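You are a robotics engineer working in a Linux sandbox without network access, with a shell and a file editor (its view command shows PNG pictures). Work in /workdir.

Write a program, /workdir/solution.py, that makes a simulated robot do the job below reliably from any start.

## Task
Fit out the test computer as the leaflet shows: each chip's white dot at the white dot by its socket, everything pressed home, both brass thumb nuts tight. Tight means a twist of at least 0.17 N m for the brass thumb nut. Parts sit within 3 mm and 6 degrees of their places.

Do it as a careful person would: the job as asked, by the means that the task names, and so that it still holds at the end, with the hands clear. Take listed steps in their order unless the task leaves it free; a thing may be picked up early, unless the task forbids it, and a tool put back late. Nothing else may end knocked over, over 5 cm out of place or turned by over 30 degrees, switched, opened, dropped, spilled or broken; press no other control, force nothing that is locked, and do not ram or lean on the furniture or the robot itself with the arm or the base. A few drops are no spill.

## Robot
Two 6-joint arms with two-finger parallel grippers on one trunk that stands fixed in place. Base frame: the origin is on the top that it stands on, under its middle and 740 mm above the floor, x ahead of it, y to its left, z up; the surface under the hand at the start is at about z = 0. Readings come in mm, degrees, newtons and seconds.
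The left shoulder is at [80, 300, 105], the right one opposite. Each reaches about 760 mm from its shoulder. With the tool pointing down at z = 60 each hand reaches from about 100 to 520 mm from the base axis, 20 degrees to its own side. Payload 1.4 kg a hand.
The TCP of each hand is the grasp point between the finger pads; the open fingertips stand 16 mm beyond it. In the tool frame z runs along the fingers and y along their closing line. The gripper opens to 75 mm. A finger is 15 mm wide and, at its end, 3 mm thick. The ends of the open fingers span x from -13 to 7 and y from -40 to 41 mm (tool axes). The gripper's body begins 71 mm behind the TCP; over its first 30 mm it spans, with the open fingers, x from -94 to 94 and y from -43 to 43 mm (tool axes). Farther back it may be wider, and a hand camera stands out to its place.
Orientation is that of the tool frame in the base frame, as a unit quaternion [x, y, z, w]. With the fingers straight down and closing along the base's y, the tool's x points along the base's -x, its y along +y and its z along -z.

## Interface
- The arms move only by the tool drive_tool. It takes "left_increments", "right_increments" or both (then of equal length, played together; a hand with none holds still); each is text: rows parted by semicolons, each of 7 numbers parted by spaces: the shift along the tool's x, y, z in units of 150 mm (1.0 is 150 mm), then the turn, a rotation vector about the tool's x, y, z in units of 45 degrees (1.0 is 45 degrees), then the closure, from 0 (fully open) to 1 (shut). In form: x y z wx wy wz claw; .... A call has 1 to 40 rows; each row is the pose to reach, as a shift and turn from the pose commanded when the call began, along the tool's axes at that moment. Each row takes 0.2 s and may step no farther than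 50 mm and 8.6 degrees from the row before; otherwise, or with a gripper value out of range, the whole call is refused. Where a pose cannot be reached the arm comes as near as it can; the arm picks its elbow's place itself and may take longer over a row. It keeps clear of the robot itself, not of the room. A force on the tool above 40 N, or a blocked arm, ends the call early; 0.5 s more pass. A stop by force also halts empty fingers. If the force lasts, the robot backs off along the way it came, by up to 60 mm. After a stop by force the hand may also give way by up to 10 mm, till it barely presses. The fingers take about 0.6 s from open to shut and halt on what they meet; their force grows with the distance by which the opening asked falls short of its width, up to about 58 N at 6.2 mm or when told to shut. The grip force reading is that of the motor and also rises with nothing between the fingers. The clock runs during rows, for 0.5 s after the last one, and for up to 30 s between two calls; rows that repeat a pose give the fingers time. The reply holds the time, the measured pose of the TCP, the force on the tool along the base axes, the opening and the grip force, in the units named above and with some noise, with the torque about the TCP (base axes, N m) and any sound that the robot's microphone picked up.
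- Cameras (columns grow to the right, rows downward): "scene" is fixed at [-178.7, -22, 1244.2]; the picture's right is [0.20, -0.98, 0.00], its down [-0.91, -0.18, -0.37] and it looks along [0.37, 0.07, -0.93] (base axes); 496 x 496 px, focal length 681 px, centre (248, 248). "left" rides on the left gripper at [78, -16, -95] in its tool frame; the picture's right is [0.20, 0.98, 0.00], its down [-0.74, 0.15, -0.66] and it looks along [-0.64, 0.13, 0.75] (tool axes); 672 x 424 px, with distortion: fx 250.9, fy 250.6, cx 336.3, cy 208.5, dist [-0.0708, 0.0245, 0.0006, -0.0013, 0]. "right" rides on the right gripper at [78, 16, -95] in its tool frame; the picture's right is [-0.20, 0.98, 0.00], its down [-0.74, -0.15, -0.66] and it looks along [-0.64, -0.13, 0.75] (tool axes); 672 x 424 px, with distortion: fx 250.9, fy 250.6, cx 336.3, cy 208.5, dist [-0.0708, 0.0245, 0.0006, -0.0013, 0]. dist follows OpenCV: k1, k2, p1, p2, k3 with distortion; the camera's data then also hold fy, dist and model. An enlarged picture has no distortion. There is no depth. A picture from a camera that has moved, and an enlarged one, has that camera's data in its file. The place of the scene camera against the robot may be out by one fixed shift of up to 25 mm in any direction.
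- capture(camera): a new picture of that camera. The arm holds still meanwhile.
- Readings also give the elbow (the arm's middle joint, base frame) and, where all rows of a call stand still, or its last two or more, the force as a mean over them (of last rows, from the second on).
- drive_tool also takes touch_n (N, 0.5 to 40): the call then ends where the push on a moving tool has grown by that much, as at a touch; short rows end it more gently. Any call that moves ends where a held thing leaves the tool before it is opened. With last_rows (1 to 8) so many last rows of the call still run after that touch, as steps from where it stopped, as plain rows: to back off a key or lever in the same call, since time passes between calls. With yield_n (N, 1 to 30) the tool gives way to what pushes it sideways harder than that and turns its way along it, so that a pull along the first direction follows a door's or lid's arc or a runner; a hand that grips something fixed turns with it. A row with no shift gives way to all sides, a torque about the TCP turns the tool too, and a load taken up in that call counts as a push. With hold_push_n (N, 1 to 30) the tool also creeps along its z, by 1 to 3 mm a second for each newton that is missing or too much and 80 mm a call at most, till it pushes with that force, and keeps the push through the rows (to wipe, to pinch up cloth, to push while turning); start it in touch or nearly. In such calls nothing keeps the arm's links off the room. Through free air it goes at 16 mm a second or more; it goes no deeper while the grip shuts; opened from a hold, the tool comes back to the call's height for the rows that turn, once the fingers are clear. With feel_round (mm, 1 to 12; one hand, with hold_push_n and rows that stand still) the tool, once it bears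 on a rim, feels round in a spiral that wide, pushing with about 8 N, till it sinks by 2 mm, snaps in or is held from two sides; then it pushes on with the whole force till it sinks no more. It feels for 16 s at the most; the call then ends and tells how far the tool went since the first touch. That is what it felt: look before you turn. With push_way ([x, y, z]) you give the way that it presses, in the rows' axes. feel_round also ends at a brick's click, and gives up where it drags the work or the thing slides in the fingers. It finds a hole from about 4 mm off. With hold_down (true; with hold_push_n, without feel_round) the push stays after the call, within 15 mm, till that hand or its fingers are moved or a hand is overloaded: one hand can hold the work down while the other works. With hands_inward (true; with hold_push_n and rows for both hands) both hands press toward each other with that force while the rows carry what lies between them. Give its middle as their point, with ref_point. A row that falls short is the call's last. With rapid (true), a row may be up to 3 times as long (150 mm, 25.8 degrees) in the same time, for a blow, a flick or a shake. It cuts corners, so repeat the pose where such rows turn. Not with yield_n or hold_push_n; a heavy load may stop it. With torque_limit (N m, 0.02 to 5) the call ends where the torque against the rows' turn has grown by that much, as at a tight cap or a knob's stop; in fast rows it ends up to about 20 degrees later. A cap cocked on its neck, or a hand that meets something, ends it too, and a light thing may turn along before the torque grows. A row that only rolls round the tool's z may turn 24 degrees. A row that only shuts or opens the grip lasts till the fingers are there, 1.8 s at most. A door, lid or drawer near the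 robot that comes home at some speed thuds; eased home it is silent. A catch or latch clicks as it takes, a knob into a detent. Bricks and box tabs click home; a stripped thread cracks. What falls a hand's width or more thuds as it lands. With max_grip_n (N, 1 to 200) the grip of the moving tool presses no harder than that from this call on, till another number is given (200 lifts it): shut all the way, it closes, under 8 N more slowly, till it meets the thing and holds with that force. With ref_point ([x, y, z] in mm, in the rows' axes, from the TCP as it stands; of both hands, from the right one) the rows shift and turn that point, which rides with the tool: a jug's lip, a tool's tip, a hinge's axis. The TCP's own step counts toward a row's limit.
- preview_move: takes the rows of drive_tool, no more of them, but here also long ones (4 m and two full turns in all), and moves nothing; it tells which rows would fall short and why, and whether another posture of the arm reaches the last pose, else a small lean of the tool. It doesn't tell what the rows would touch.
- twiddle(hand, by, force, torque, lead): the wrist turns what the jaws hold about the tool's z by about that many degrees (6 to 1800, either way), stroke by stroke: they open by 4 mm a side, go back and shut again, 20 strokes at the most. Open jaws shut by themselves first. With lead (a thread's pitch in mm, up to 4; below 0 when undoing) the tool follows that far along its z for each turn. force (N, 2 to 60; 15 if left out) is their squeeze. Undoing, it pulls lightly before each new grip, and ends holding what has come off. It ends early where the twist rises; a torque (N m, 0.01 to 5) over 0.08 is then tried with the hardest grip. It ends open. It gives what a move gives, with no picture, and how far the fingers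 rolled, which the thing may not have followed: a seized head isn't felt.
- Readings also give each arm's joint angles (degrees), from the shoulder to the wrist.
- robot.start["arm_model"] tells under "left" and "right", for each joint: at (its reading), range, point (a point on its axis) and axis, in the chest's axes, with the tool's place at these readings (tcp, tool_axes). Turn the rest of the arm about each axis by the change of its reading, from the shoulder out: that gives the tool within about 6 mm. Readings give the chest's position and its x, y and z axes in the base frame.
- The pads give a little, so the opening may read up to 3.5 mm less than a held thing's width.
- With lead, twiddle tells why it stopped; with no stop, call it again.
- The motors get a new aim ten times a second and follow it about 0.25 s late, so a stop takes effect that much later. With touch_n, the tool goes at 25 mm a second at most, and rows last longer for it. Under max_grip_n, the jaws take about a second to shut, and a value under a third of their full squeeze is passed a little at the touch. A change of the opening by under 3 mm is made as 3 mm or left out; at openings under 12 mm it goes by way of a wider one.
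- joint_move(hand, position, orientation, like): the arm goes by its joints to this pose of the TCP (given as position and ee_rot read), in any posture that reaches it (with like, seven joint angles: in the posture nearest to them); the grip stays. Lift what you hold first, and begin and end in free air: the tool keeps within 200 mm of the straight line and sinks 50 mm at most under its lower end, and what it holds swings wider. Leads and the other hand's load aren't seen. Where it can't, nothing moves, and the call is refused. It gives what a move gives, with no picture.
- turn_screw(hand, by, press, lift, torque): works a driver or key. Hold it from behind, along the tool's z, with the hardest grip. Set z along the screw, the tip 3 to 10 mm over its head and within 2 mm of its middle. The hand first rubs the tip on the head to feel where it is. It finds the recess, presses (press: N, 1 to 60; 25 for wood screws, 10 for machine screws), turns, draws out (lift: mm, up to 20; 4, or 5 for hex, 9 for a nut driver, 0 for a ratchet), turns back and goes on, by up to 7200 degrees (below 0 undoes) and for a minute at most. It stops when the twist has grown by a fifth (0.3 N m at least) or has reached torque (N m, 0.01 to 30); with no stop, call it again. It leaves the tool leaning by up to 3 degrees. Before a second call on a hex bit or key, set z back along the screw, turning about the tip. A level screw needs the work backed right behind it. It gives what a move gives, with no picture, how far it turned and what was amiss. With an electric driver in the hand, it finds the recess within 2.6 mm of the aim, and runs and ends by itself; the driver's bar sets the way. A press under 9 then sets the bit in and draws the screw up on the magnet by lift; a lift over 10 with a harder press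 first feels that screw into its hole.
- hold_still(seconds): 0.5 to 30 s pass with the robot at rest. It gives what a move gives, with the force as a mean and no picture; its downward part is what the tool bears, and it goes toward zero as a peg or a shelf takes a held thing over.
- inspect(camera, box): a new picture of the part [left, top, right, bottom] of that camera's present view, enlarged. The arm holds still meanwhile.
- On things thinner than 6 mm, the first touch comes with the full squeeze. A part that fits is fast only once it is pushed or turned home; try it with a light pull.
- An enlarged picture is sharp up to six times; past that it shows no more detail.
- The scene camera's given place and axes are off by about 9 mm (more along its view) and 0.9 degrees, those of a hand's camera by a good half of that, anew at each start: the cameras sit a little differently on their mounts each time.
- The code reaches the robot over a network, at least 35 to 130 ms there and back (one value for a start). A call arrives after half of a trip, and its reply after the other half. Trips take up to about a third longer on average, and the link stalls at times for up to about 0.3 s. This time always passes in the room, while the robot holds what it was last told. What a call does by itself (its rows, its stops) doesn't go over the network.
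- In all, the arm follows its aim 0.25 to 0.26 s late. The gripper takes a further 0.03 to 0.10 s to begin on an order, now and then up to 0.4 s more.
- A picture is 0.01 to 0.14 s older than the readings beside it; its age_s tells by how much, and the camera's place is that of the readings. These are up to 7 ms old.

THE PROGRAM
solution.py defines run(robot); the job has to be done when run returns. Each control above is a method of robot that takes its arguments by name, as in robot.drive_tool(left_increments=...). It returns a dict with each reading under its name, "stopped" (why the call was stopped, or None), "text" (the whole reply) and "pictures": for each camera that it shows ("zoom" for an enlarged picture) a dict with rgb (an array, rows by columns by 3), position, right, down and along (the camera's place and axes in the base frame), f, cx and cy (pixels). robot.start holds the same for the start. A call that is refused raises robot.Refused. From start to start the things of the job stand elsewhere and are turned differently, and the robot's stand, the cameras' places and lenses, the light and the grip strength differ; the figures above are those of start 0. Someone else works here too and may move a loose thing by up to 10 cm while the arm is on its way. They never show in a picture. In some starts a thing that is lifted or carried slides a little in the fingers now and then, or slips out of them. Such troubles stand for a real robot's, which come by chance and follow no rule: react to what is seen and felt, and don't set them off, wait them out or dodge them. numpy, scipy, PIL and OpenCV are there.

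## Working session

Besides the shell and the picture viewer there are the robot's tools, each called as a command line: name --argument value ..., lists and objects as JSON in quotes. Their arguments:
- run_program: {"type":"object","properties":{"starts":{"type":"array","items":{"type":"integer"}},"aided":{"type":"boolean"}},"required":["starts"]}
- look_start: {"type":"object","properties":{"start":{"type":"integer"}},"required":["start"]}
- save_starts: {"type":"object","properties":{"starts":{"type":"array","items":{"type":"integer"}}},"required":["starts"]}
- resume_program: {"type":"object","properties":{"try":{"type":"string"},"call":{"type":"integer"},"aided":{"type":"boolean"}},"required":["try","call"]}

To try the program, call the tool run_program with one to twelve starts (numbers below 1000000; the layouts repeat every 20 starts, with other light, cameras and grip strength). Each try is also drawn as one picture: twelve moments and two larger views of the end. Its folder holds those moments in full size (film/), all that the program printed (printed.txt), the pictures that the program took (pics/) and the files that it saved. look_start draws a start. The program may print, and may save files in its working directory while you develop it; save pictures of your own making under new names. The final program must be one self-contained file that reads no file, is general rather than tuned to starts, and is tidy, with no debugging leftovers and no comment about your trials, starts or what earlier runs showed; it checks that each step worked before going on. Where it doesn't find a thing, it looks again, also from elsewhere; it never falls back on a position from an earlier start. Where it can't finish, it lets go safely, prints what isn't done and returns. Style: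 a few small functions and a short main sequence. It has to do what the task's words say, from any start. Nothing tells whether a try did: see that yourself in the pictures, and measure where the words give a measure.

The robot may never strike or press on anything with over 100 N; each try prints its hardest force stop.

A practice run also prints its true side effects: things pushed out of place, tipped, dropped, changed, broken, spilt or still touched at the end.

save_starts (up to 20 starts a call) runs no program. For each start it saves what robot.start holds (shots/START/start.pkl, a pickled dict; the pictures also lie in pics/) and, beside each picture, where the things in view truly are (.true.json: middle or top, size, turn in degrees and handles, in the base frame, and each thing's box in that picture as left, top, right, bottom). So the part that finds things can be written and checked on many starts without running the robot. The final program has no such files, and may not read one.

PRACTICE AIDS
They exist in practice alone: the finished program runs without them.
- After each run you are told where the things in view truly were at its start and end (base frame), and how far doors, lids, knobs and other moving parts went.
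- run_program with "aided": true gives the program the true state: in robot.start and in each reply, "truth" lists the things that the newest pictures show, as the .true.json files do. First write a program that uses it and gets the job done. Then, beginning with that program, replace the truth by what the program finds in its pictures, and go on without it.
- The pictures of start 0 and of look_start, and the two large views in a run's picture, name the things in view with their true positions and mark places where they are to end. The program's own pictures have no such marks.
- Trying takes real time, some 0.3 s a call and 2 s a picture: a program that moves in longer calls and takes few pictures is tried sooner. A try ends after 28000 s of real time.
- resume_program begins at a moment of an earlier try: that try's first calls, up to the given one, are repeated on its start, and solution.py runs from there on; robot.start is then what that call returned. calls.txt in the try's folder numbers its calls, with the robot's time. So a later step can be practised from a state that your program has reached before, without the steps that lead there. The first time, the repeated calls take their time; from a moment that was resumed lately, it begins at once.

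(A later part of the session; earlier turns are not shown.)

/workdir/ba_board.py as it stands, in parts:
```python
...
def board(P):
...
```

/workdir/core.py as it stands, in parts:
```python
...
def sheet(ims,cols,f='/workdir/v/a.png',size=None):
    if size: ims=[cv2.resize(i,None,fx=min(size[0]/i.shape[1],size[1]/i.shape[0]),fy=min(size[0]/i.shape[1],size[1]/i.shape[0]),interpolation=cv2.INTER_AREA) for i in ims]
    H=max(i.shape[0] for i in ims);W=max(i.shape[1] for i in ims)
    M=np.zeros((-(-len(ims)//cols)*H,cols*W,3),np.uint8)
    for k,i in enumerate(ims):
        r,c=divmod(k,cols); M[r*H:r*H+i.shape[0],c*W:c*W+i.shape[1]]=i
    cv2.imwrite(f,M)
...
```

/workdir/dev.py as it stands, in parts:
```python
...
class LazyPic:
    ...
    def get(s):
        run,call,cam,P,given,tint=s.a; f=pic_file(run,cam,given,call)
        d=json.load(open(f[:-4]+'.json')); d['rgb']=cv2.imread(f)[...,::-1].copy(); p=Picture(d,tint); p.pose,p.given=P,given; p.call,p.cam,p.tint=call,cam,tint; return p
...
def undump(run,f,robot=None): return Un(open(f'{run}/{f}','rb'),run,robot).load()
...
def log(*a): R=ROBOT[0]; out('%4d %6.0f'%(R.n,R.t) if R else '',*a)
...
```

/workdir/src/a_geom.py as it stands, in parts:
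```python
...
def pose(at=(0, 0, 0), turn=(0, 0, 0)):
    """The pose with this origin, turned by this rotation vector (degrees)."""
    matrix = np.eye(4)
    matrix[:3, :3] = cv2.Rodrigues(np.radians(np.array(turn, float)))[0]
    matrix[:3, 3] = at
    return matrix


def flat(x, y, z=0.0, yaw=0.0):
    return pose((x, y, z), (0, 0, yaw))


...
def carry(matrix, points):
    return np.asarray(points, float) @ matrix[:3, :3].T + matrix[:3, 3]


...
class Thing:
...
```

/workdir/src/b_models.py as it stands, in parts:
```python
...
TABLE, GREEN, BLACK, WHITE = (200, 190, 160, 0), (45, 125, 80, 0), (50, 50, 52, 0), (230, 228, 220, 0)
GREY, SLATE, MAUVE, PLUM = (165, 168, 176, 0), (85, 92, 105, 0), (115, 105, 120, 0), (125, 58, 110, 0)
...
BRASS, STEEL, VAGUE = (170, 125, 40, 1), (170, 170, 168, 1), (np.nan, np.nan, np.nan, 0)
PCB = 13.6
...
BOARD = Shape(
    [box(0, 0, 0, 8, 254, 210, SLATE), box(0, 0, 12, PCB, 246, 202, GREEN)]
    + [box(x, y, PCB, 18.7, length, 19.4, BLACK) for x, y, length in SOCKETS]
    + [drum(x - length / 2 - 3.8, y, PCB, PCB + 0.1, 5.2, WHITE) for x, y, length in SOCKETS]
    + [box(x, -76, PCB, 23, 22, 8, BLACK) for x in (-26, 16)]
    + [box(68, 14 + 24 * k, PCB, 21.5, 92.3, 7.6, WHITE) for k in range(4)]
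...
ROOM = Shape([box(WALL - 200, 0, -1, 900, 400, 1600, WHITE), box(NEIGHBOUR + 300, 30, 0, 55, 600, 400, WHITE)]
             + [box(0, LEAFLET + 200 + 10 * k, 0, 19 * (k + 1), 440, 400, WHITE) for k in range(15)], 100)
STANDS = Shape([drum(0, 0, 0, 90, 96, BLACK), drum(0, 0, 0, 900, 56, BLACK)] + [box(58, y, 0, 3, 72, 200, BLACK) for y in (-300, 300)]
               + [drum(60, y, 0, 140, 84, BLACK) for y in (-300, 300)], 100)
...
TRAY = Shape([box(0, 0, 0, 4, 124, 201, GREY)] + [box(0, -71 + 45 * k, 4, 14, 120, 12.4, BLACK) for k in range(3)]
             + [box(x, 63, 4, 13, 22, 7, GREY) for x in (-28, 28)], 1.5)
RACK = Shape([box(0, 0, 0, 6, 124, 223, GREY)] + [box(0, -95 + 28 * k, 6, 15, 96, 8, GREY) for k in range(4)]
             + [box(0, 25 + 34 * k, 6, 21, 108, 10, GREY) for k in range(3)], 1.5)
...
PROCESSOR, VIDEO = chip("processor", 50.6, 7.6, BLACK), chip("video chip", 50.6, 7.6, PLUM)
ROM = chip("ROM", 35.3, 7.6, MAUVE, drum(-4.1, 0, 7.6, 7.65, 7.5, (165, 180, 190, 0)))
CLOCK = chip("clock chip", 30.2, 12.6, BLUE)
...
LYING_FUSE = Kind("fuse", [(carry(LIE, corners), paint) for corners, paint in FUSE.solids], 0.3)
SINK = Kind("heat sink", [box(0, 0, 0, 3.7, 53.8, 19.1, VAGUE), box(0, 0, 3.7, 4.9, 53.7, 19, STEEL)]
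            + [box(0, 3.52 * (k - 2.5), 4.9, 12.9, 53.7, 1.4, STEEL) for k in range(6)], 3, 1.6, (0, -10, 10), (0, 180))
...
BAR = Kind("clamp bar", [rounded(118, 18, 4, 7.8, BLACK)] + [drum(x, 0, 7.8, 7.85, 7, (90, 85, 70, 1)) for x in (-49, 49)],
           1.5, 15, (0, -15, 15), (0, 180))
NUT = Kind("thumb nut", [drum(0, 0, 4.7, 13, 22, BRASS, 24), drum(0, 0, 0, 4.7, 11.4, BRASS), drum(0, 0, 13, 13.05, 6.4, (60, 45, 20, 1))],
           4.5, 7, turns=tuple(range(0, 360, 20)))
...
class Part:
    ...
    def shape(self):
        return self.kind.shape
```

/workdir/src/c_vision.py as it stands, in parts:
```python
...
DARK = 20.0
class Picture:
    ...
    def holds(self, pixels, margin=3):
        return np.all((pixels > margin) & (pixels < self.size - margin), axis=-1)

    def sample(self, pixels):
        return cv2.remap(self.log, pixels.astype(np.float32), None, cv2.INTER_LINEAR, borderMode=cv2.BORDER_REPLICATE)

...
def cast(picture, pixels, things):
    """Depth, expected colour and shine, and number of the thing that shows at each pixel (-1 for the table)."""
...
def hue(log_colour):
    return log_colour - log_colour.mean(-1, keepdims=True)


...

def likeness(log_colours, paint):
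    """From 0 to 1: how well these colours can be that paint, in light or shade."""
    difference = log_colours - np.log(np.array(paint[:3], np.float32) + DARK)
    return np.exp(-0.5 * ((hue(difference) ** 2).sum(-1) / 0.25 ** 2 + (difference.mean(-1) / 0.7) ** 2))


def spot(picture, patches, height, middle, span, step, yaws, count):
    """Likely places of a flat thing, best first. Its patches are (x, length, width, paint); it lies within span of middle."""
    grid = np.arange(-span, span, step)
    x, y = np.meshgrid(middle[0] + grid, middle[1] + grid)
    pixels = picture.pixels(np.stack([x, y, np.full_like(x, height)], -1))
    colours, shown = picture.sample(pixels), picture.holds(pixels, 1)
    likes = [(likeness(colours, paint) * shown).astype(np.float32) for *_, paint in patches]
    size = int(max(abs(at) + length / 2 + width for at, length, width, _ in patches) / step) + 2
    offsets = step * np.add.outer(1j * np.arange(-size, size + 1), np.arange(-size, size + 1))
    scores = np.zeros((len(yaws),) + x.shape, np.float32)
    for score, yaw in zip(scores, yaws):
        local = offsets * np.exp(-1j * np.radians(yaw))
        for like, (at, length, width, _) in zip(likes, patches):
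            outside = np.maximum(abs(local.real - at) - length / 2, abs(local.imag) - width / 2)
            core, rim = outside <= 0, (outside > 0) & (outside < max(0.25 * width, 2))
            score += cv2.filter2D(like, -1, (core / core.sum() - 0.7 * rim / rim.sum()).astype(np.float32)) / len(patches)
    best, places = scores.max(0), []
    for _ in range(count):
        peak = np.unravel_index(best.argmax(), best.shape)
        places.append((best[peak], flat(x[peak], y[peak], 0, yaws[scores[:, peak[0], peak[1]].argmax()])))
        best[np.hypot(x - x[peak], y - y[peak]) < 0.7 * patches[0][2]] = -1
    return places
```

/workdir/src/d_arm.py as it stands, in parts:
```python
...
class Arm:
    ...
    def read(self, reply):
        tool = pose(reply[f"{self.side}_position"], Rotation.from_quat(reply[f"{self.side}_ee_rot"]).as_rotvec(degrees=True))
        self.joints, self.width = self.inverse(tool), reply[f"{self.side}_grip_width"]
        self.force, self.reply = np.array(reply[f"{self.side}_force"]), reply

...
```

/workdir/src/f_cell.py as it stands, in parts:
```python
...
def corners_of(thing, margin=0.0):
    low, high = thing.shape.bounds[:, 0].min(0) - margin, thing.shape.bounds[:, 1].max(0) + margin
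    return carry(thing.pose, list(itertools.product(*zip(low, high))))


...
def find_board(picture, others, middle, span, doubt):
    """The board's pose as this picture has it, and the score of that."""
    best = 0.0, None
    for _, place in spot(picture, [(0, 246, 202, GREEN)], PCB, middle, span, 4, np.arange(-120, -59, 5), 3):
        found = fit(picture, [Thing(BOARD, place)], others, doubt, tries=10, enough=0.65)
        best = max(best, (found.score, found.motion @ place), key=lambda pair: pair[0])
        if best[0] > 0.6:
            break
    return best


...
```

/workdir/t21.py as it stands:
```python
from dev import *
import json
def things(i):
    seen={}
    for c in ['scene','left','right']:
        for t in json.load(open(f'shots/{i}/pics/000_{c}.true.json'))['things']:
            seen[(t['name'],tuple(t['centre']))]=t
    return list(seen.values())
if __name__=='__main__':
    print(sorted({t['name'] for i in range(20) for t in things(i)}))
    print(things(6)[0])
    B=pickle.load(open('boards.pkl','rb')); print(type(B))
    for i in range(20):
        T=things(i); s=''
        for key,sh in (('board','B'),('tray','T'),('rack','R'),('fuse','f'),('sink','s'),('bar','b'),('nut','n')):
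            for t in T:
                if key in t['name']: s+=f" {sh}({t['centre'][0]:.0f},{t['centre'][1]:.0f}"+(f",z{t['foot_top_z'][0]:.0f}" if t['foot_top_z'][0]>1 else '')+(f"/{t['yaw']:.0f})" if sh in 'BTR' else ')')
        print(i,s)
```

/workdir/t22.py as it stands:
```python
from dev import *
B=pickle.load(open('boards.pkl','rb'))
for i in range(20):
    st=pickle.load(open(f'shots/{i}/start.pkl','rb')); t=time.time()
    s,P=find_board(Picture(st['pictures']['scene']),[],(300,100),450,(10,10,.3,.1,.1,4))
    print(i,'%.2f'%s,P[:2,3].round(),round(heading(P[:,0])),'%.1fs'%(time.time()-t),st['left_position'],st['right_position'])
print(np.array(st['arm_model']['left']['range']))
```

```bash
cd /workdir; python - <<'E'
import re
s=open('src/c_vision.py').read()
i=s.index('def spot(')
s=s[:i]+'''def spot(picture, thing, signs, middle, span, step, yaws):
    """Likely places of a thing within span of middle, best first, from the colours of some of its solids."""
    (low, high), paints = thing.shape.bounds[list(signs)].transpose(1, 0, 2), thing.shape.paints[list(signs)]
    grid = np.arange(-span, span, step)
    x, y = np.meshgrid(middle[0] + grid, middle[1] + grid)
    pixels = picture.pixels(np.stack([x, y, np.full_like(x, high[0, 2] + thing.pose[2, 3])], -1))
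    colours, shown = picture.sample(pixels), picture.holds(pixels, 1)
    likes = [(likeness(colours, paint) * shown).astype(np.float32) for paint in paints]
    size = int(1.8 * max(abs(low[:, :2]).max(), high[:, :2].max()) / step) + 2
    offsets = step * np.add.outer(1j * np.arange(-size, size + 1), np.arange(-size, size + 1))
    areas = np.prod((high - low)[:, :2], axis=1) ** 0.5
    scores = np.zeros((len(yaws),) + x.shape, np.float32)
    for score, yaw in zip(scores, yaws):
        local = (offsets * np.exp(-1j * np.radians(yaw)))[..., None].view(float)
        for like, a, b, area in zip(likes, low[:, :2], high[:, :2], areas):
            outside = np.maximum(a - local, local - b).max(-1)
            core, rim = outside <= 0, (outside > 0) & (outside < max(0.25 * min(b - a), 1.5 * step))
            score += cv2.filter2D(like, -1, (core / core.sum() - 0.7 * rim / rim.sum()).astype(np.float32)) * area / areas.sum()
    best = scores.max(0)
    while best.max() > 0:
        peak = np.unravel_index(best.argmax(), best.shape)
        yield best[peak], flat(x[peak], y[peak], thing.pose[2, 3], yaws[scores[:, peak[0], peak[1]].argmax()])
        best[np.hypot(x - x[peak], y - y[peak]) < 0.7 * areas[0]] = 0
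'''
open('src/c_vision.py','w').write(s)
s=open('src/f_cell.py').read()
s=s.replace("for _, place in spot(picture, [(0, 246, 202, GREEN)], PCB, middle, span, 4, np.arange(-120, -59, 5), 3):","for _, place in itertools.islice(spot(picture, Thing(BOARD, np.eye(4)), [1], middle, span, 4, np.arange(-120, -59, 5)), 3):")
open('src/f_cell.py','w').write(s)
E
cat > t25.py <<'E'
from dev import *
import sys
from t21 import things
SP={'fuse':(LYING_FUSE,[0,2,3],0,np.arange(0,360,20)),'sink':(SINK,[1],0,np.arange(0,180,10)),'bar':(BAR,[0],0,np.arange(0,180,5)),'nut':(NUT,[0],0,[0,45]),
 'processor':(PROCESSOR,[0,1],11.5,np.arange(0,360,10)),'video':(VIDEO,[0,1],11.5,np.arange(0,360,10)),'rom':(ROM,[0,1],11.5,np.arange(0,360,10)),'clock':(CLOCK,[0,1],11.5,np.arange(0,360,10))}
for s in (0,1,2,3,4,6,7,8,9):
    run=f'runs/037_start{s}'; W=undump(run,'wide.pkl'); cell=undump(run,'cell.pkl')
    T=list({(t['name'],tuple(t['centre'])):t for t in things(s)+[t for w in W for t in w[2]]}.values())
    if s==0: print({t['name'] for t in T})
    for key in sys.argv[1:]:
        kind,signs,z,yaws=SP[key]; line=''; tr=np.array([t['centre'][:2] for t in T if key in t['name']])
        for w in W:
            p=w[0].get(); t0=time.time(); oth=w[1]+[Thing(ROOM,cell.board.pose),Thing(STANDS,np.eye(4)),cell.board]; n=0
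            for sc,P in itertools.islice(spot(p,Thing(kind.shape,flat(0,0,z)),signs,carry(cell.board.pose,(0,-90,0)),400,2,yaws),60):
                if sc<0.15: break
                c=carry(P,kind.shape.bounds[0].mean(0)); u,v,_=carry(inv(cell.board.pose),c)
                if abs(u)>400 or not -385<v<205 or norm(c-p.pose[:3,3])>520 or cast(p,p.pixels(c[None]),oth)[2][0]>=0: continue
                d=norm(tr-c[:2],axis=1).min(); line+=(' [%d:%d]'%(sc*100,d) if d<15 else ' %d'%(sc*100)); n+=1
                if n>3: break
            line+=' |'
        print(s,key,line,'%.1fs'%(time.time()-t0))
E
python t25.py fuse sink bar nut | sort -k2,2 -s
```

```text
0 bar  [58:3] 43 42 41 | 45 41 39 37 | 47 41 36 36 | 46 [41:13] 39 39 | 44 40 40 36 | 0.4s
{'processor chip', 'red plug-in card', 'blue plug-in card', 'video chip', 'blade fuse', 'memory module', 'test rom chip', 'yellow plug-in card', 'heat sink', 'card clamp bar', 'clock chip'}
0 fuse  [51:11] [50:7] [47:7] [39:12] | 23 22 22 22 | [55:11] [52:11] [34:10] [32:8] | [59:10] 37 [34:8] 31 | 26 25 25 25 | 0.5s
0 sink  54 51 51 50 | 47 47 46 46 | 50 47 44 44 | 54 51 51 50 | 59 58 53 50 | 0.2sTraceback (most recent call last):
  File "/workdir/t25.py", line 18, in <module>
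    d=norm(tr-c[:2],axis=1).min(); line+=(' [%d:%d]'%(sc*100,d) if d<15 else ' %d'%(sc*100)); n+=1
           ~~^~~~~~
ValueError: operands could not be broadcast together with shapes (0,) (2,) 
```

```bash
cd /workdir; python - <<'E'
import re
s=open('src/c_vision.py').read()
i=s.index('def spot(')
s=s[:i]+'''def spot(picture, shape, around, span, step, turn=90):
    """Likely places of a shape, best first, within span and turn of a pose: where a patch of the size
    and colour of its first solid stands out from what lies on its four sides."""
    (low, high), grid = shape.bounds[0], np.arange(-span, span, step)
    size = np.rint((high - low)[:2] / step / 2).astype(int) * 2 + 1
    rim = max(size.min() // 8 * 2 + 1, 3)
    lattice = np.stack([*np.meshgrid(grid, grid), np.full((len(grid),) * 2, high[2])], -1)
    pixels = picture.pixels(carry(around, lattice))
    colours, shown = picture.sample(pixels), picture.holds(pixels, 1)
    yaws, scores = np.arange(-turn, turn, np.clip(240 / size.max(), 4, 20)), []
    for yaw in yaws:
        swivel = cv2.getRotationMatrix2D((span / step,) * 2, yaw, 1)
        turned = cv2.warpAffine(colours, swivel, shown.shape, borderMode=cv2.BORDER_REPLICATE)
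        core, contrast = cv2.blur(turned, size), 0
        for axis, patch in ((1, (rim, size[1])), (0, (size[0], rim))):
            beside, reach = cv2.blur(turned, patch), (size[1 - axis] + rim) // 2
            contrast += sum(1 - np.exp(-2 * norm(np.roll(beside, k, axis) - core, axis=2)) for k in (-reach, reach)) / 4
        scores.append(cv2.warpAffine(contrast * likeness(core, shape.paints[0]), swivel, shown.shape, flags=cv2.WARP_INVERSE_MAP + 1))
    best = np.max(scores, 0) * shown
    while best.max() > 0:
        peak = np.unravel_index(best.argmax(), best.shape)
        yaw = yaws[np.argmax([score[peak] for score in scores])]
        yield best[peak], around @ flat(*lattice[peak][:2], 0, yaw) @ flat(*-(low + high)[:2] / 2)
        best[norm(lattice - lattice[peak], axis=2) < 0.7 * step * np.sqrt(size.prod())] = 0
'''
s=s.replace("np.array(paint[:3], np.float32)","np.array(paint[:3], np.float32)")
open('src/c_vision.py','w').write(s)
s=open('src/f_cell.py').read()
s=s.replace("spot(picture, Thing(BOARD, np.eye(4)), [1], middle, span, 4, np.arange(-120, -59, 5))","spot(picture, BOARD, flat(*middle, 0, -90), span, 4, 30)")
open('src/f_cell.py','w').write(s)
s=open('src/b_models.py').read()
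s=s.replace("[box(0, 0, 0, 8, 254, 210, SLATE), box(0, 0, 12, PCB, 246, 202, GREEN)]","[box(0, 0, 12, PCB, 246, 202, GREEN), box(0, 0, 0, 8, 254, 210, SLATE)]")
s=s.replace("[box(0, 0, 0, 3.7, 53.8, 19.1, VAGUE), box(0, 0, 3.7, 4.9, 53.7, 19, STEEL)]","[box(0, 0, 3.7, 4.9, 53.7, 19, STEEL), box(0, 0, 0, 3.7, 53.8, 19.1, VAGUE)]")
open('src/b_models.py','w').write(s)
E
cat > t25.py <<'E'
from dev import *
import sys
from t21 import things
SP={'fuse':(LYING_FUSE.shape,0),'sink':(SINK.shape,0),'bar':(BAR.shape,0),'nut':(NUT.shape,0),
 'processor':(PROCESSOR.shape,11.5),'video':(VIDEO.shape,11.5),'rom':(ROM.shape,11.5),'clock':(CLOCK.shape,11.5),'tray':(TRAY,0),'rack':(RACK,0)}
for s in (0,1,2,3,4,6,7,8,9):
    run=f'runs/037_start{s}'; W=undump(run,'wide.pkl'); cell=undump(run,'cell.pkl')
    T=list({(t['name'],tuple(t['centre'])):t for t in things(s)+[t for w in W for t in w[2]]}.values())
    for key in sys.argv[1:]:
        shape,z=SP[key]; line=''; tr=np.array([t['centre'][:2] for t in T if key in t['name']]+[(1e3,1e3)])
        for w in W:
            p=w[0].get(); t0=time.time(); oth=w[1]+[Thing(ROOM,cell.board.pose),Thing(STANDS,np.eye(4)),cell.board]; n=0
            for sc,P in itertools.islice(spot(p,shape,cell.board.pose@flat(0,-90,z),480,2),60):
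                if sc<0.15: break
                c=carry(P,shape.bounds[0].mean(0)); u,v,_=carry(inv(cell.board.pose),c)
                if abs(u)>400 or not -385<v<205 or norm(c-p.pose[:3,3])>520 or cast(p,p.pixels(c[None]),oth)[2][0]>=0: continue
                d=norm(tr-c[:2],axis=1).min(); line+=(' [%d:%d]'%(sc*100,d) if d<15 else ' %d'%(sc*100)); n+=1
                if n>2: break
            line+=' |'
        print(s,key,line,'%.1fs'%(time.time()-t0))
E
python t25.py fuse sink bar nut | sort -k2,2 -s; python t22.py | cut -c1-36 | head -20 | paste - - - -
```

```text
0 bar  [82:3] 72 69 | 66 64 63 | 76 75 72 | 70 67 65 | 75 70 64 | 2.1s
1 bar  75 72 69 | 73 72 72 | 85 84 [80:13] | 59 | 82 79 78 | 86 81 78 | 75 74 73 | 2.1s
2 bar  73 70 62 | 65 60 57 | 76 65 [64:8] | 81 72 69 | 71 | 68 67 67 | 2.2s
3 bar  68 | 77 77 75 | 78 77 72 | 64 60 | 78 77 77 | 78 77 74 | 77 73 73 | 2.1s
4 bar  73 72 71 | 69 63 58 | 73 72 71 | 75 65 62 | [76:9] | 74 72 71 | 2.2s
6 bar  71 71 65 | 75 56 54 | 73 72 70 | 80 71 64 | 67 59 59 | 71 69 68 | 2.1s
7 bar  73 72 70 | 76 71 61 | 76 75 74 | [77:11] 74 67 | 72 69 66 | 75 72 70 | 2.2s
8 bar  73 70 68 | 70 69 69 | 82 80 73 | 65 62 55 | 66 58 | | 59 59 | 2.7s
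9 bar  83 70 68 | 70 68 65 | 74 72 72 | 68 66 65 | 71 71 68 | 2.2s
0 fuse  [35:11] [29:8] | | [50:11] | [46:9] | | 0.4s
1 fuse  [42:11] [31:8] | | | | [38:14] | | | 0.4s
2 fuse  [34:10] | [48:12] | 51 [23:13] | [54:13] | | [24:10] | 0.4s
3 fuse  [34:12] | [48:5] | [41:7] [23:12] | | | | [24:14] | 0.4s
4 fuse  [52:5] [46:3] | [20:13] | [54:1] [42:2] | [40:11] | [22:9] | | 0.4s
6 fuse  [30:4] | [52:13] [44:8] | | 53 [53:9] | [40:8] | | 0.4s
7 fuse  [50:13] [44:8] | [55:11] | [50:6] | | [38:6] | [43:7] | 0.5s
8 fuse  41 | | 51 45 | | 40 40 | | | 0.4s
9 fuse  56 [30:14] | | 53 15 | 39 | 45 | 0.5s
0 nut  28 28 | 15 | | 39 17 | | 0.5s
1 nut  | | | 18 | | | | 0.5s
2 nut  | 48 34 24 | | 16 | | 73 61 57 | 0.5s
3 nut  | | | 34 24 | | | | 0.5s
4 nut  | 58 50 23 | | 16 | 33 31 | 66 55 53 | 0.5s
6 nut  | 30 23 19 | | 15 | 36 | 67 48 | 0.5s
7 nut  | 61 55 22 | | 16 | 33 | | 0.5s
8 nut  | 26 19 | | 49 44 38 | | | | 0.5s
9 nut  28 | 43 28 21 | | 16 | | 0.4s
0 sink  66 65 64 | 71 68 67 | 71 69 65 | 69 69 68 | 68 66 66 | 1.2s
1 sink  67 66 65 | 71 69 68 | 67 66 64 | 65 64 62 | 70 69 68 | 68 67 65 | 69 68 68 | 1.1s
2 sink  71 70 70 | 73 72 71 | 70 69 69 | 71 68 67 | 68 66 63 | 79 77 76 | 1.1s
3 sink  64 64 63 | 71 68 68 | 67 66 64 | 66 66 64 | 67 66 66 | 69 69 68 | 70 69 67 | 1.0s
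4 sink  63 63 63 | 66 65 64 | 65 62 62 | 64 62 60 | 63 62 61 | 66 66 60 | 1.0s
6 sink  71 69 69 | 71 71 69 | 68 66 65 | 69 65 64 | 66 66 65 | 72 71 69 | 1.1s
7 sink  66 65 64 | 65 65 63 | 61 60 60 | 60 59 59 | 63 62 62 | 67 67 67 | 1.1s
8 sink  69 69 68 | 73 70 68 | 63 63 62 | 69 65 65 | 65 64 62 | 61 58 58 | 77 73 72 | 1.0s
9 sink  68 68 68 | 65 65 64 | 70 69 64 | 70 69 68 | 75 70 69 | 1.0s
0 0.86 [294.  35.] -90 0.3s [396.3, 	1 0.41 [310. 347.] -90 2.2s [396.9, 	2 0.74 [300. 203.] -90 0.3s [396.1, 	3 0.41 [319. 324.] -90 1.6s [397.1, 
4 0.71 [321.  29.] -89 0.2s [396.8, 	5 0.73 [321.  10.] -91 0.3s [393.4, 	6 0.75 [322.  36.] -89 0.3s [396.5, 	7 0.86 [298.  46.] -88 0.3s [395.9, 
8 0.70 [306. 214.] -90 0.2s [160.6, 	9 0.26 [621. -20.] -91 2.2s [393.8, 	10 0.54 [322. 352.] -89 2.6s [396.2,	11 0.53 [279. 138.] -89 3.3s [399.1,
12 0.58 [304.  14.] -90 2.9s [395.3,	13 0.78 [315.  46.] -90 0.3s [396.6,	14 0.42 [322. 296.] -89 2.7s [396.9,	15 0.37 [323. 320.] -89 1.4s [396.9,
16 0.71 [308.  28.] -89 0.3s [394.5,	17 0.51 [326. 186.] -89 2.9s [397.0,	18 0.33 [323. 349.] -90 1.5s [397.8,	19 0.48 [291. 293.] -90 1.7s [396.4,
```

```bash
cd /workdir; cat > t26.py <<'E'
from dev import *
ims=[]
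for s,k in ((1,0),(1,3),(6,0),(8,2)):
    run=f'runs/037_start{s}'; W=undump(run,'wide.pkl'); cell=undump(run,'cell.pkl'); w=W[k]
    p=w[0].get(); im=p.rgb[...,::-1].copy()
    for shape,col in ((BAR.shape,(0,0,255)),(SINK.shape,(255,0,0))):
            oth=w[1]+[Thing(ROOM,cell.board.pose),Thing(STANDS,np.eye(4)),cell.board]; n=0
            for sc,P in itertools.islice(spot(p,shape,cell.board.pose@flat(0,-90,0),480,2),200):
                c=carry(P,shape.bounds[0].mean(0)); u,v,_=carry(inv(cell.board.pose),c)
                if abs(u)>400 or not -385<v<205 or norm(c-p.pose[:3,3])>520 or cast(p,p.pixels(c[None]),oth)[2][0]>=0: continue
                q=p.pixels(corners_of(Thing(shape,P))[[0,2,6,4]]).astype(np.int32); cv2.polylines(im,[q],True,col); cv2.putText(im,'%d'%(sc*100),q[0],0,.4,col); n+=1
                if n>7: break
    ims.append(im)
sheet(ims,2)
E
python t26.py
```

```text
(no output)
```

View /workdir/v/a.png

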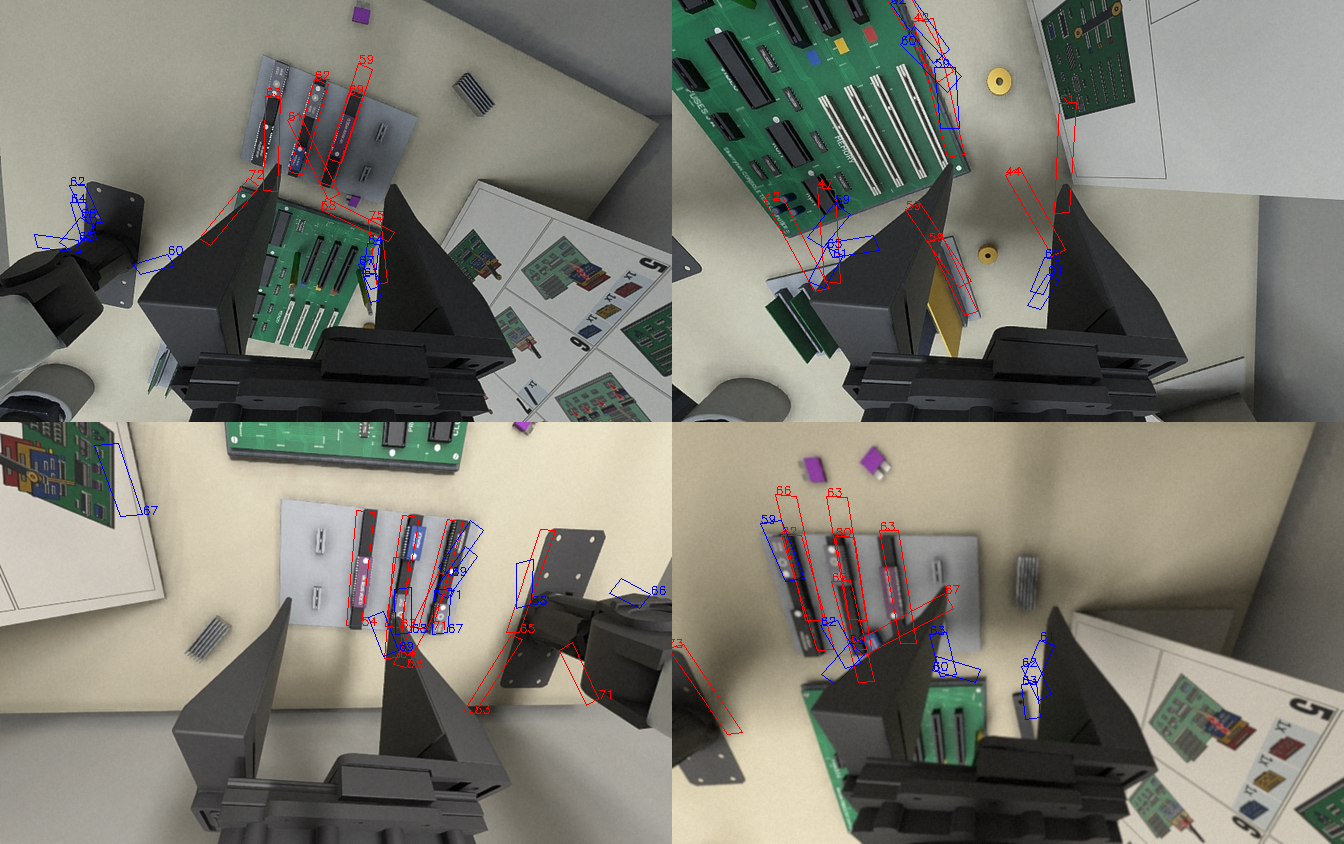

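```bash
cd /workdir; python - <<'E'
import re
s=open('src/c_vision.py').read()
i=s.index('def likeness(')
s=s[:i]+'''def likeness(log_colours, paint, spread=0.25):
    """From 0 to 1: how well these colours can be that paint, in light or shade."""
    difference = log_colours - np.log(np.array(paint[:3], np.float32) + DARK)
    return np.exp(-0.5 * ((hue(difference) ** 2).sum(-1) / spread ** 2 + (difference.mean(-1) / (0.7 + paint[3])) ** 2))


def spot(picture, shape, around, span, step, turn=90):
    """Likely places of a shape, best first, within span and turn of a pose: where a patch of the size
    and colour of its first solid stands out from what lies on its four sides."""
    (low, high), grid = shape.bounds[0], np.arange(-span, span, step)
    size = np.rint((high - low)[:2] / step / 2).astype(int) * 2 + 1
    rim = max(size.min() // 8 * 2 + 1, 3)
    lattice = np.stack([*np.meshgrid(grid, grid), np.full((len(grid),) * 2, high[2])], -1)
    pixels = picture.pixels(carry(around, lattice))
    colours = picture.sample(pixels)
    like = likeness(colours, shape.paints[0])
    like = np.where(picture.holds(pixels, 1), like / (like + 3 * likeness(colours, TABLE, 0.07) + 0.3), 0.3).astype(np.float32)
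    yaws, scores = np.arange(-turn, turn, np.clip(240 / size.max(), 4, 20)), []
    for yaw in yaws:
        swivel = cv2.getRotationMatrix2D((span / step,) * 2, yaw, 1)
        turned, sides = cv2.warpAffine(like, swivel, like.shape), []
        for axis, patch in ((1, (rim, size[1])), (0, (size[0], rim))):
            beside, reach = cv2.blur(turned, patch), (size[1 - axis] + rim) // 2 + 1
            sides += [np.roll(beside, k, axis) for k in (-reach, reach)]
        score = cv2.blur(turned, size) - 0.3 * np.max(sides, 0) - 0.7 * np.mean(sides, 0)
        scores.append(cv2.warpAffine(score, swivel, like.shape, flags=cv2.WARP_INVERSE_MAP | cv2.INTER_LINEAR))
    best = np.max(scores, 0)
    while best.max() > 0:
        peak = np.unravel_index(best.argmax(), best.shape)
        yaw = yaws[np.argmax([score[peak] for score in scores])]
        yield best[peak], around @ flat(*lattice[peak][:2], 0, yaw) @ flat(*-(low + high)[:2] / 2)
        best[norm(lattice - lattice[peak], axis=2) < 0.7 * step * np.sqrt(size.prod())] = 0
'''
open('src/c_vision.py','w').write(s)
E
python t25.py fuse sink bar nut | sort -k2,2 -s; python t22.py | cut -c1-22 | head -20 | paste - - - - -; python t26.py
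```

```text
0 bar  [45:3] 26 22 | 22 20 19 | 19 16 15 | [25:11] 18 16 | 16 15 15 | 0.7s
1 bar  20 20 19 | 19 17 17 | [47:13] 26 25 | 25 15 | 19 15 15 | 27 | 20 18 | 0.6s
2 bar  24 24 15 | 26 22 18 | 26 [20:5] | 41 21 21 | 21 18 | 20 17 17 | 0.5s
3 bar  18 18 18 | [32:4] 22 21 | 24 23 21 | 21 18 | 18 16 | 19 | 21 20 18 | 0.3s
4 bar  19 19 | 25 24 20 | 23 22 18 | 20 17 [16:7] | [39:13] 19 18 | 17 15 | 0.7s
6 bar  29 27 22 | 23 23 19 | 29 26 26 | 24 22 15 | 26 | 25 23 19 | 0.4s
7 bar  20 19 18 | 27 23 22 | 24 23 19 | [33:4] 18 15 | | 21 17 15 | 0.6s
8 bar  20 18 17 | 23 16 16 | 26 23 17 | 17 | | | | 0.5s
9 bar  47 22 19 | 21 20 19 | 18 18 18 | 25 19 17 | 21 18 | 0.6s
0 fuse  [53:8] [50:11] 17 | | [62:11] [42:11] | [40:9] | | 0.1s
1 fuse  [55:11] [53:8] | | [31:9] | | [57:14] 21 | | | 0.1s
2 fuse  [53:9] [33:12] 20 | [59:10] | 61 [50:11] | [62:13] | | [50:10] | 0.1s
3 fuse  [55:12] [41:10] | [61:5] | [57:7] [49:12] 16 | | 21 | | [42:14] | 0.1s
4 fuse  [62:5] [61:3] | 26 | [62:2] [57:2] 15 | [28:11] | [49:9] | | 0.1s
6 fuse  [16:6] 16 | [62:13] [60:7] | 15 | 61 [55:9] | [58:8] | | 0.1s
7 fuse  [62:13] [61:8] | [59:11] | [61:6] | | [58:6] | [60:7] | 0.1s
8 fuse  [28:14] | | 65 60 | | 60 60 | | | 0.1s
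9 fuse  67 [51:14] | | 64 45 | 44 | 62 | 0.1s
0 nut  46 45 | | | 42 42 42 | | 0.2s
1 nut  | 37 | | 44 35 25 | | | | 0.1s
2 nut  | 45 43 38 | | 40 37 | | 34 30 | 0.2s
3 nut  | | | 40 36 26 | | | | 0.2s
4 nut  | 44 43 39 | | 41 39 | 34 20 16 | 32 26 | 0.2s
6 nut  | 43 38 33 | | 40 35 20 | 44 | 37 27 | 0.1s
7 nut  | 44 43 37 | | 41 39 | 32 | | 0.1s
8 nut  | 35 33 25 | | 41 28 27 | | | | 0.1s
9 nut  48 | 36 29 26 | | 42 40 | | 0.2s
0 sink  [27:11] 18 18 | | [23:7] | 18 | 17 15 | 0.4s
1 sink  [33:14] | | [36:12] 19 17 | 17 15 | | | | 0.3s
2 sink  | 17 | 17 | 18 18 15 | [33:3] | | 0.3s
3 sink  | 20 19 | [29:8] | 19 17 17 | | | 16 | 0.3s
4 sink  | 16 | 16 | 17 | 37 35 19 | | 0.3s
6 sink  [23:10] | | [25:8] | 16 15 | 18 17 | | 0.3s
7 sink  [30:11] 16 | 19 15 15 | [32:9] | 17 15 | 17 15 | | 0.3s
8 sink  22 | | 24 | | | | | 0.3s
9 sink  20 19 16 | 15 15 | 31 | 24 | 18 18 | 0.3s
0 0.86 [294.  35.] -90	1 0.41 [310. 347.] -90	2 0.74 [300. 203.] -90	3 0.41 [319. 324.] -89	4 0.71 [321.  29.] -89
5 0.73 [321.  10.] -91	6 0.75 [322.  36.] -89	7 0.86 [298.  46.] -88	8 0.70 [306. 214.] -90	9 0.50 [312.  25.] -89
10 0.54 [322. 352.] -8	11 0.55 [279. 138.] -8	12 0.58 [304.  14.] -9	13 0.78 [315.  46.] -9	14 0.42 [322. 296.] -8
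15 0.37 [324. 321.] -9	16 0.71 [308.  28.] -8	17 0.53 [326. 186.] -8	18 0.38 [323. 350.] -9	19 0.48 [291. 293.] -9
```

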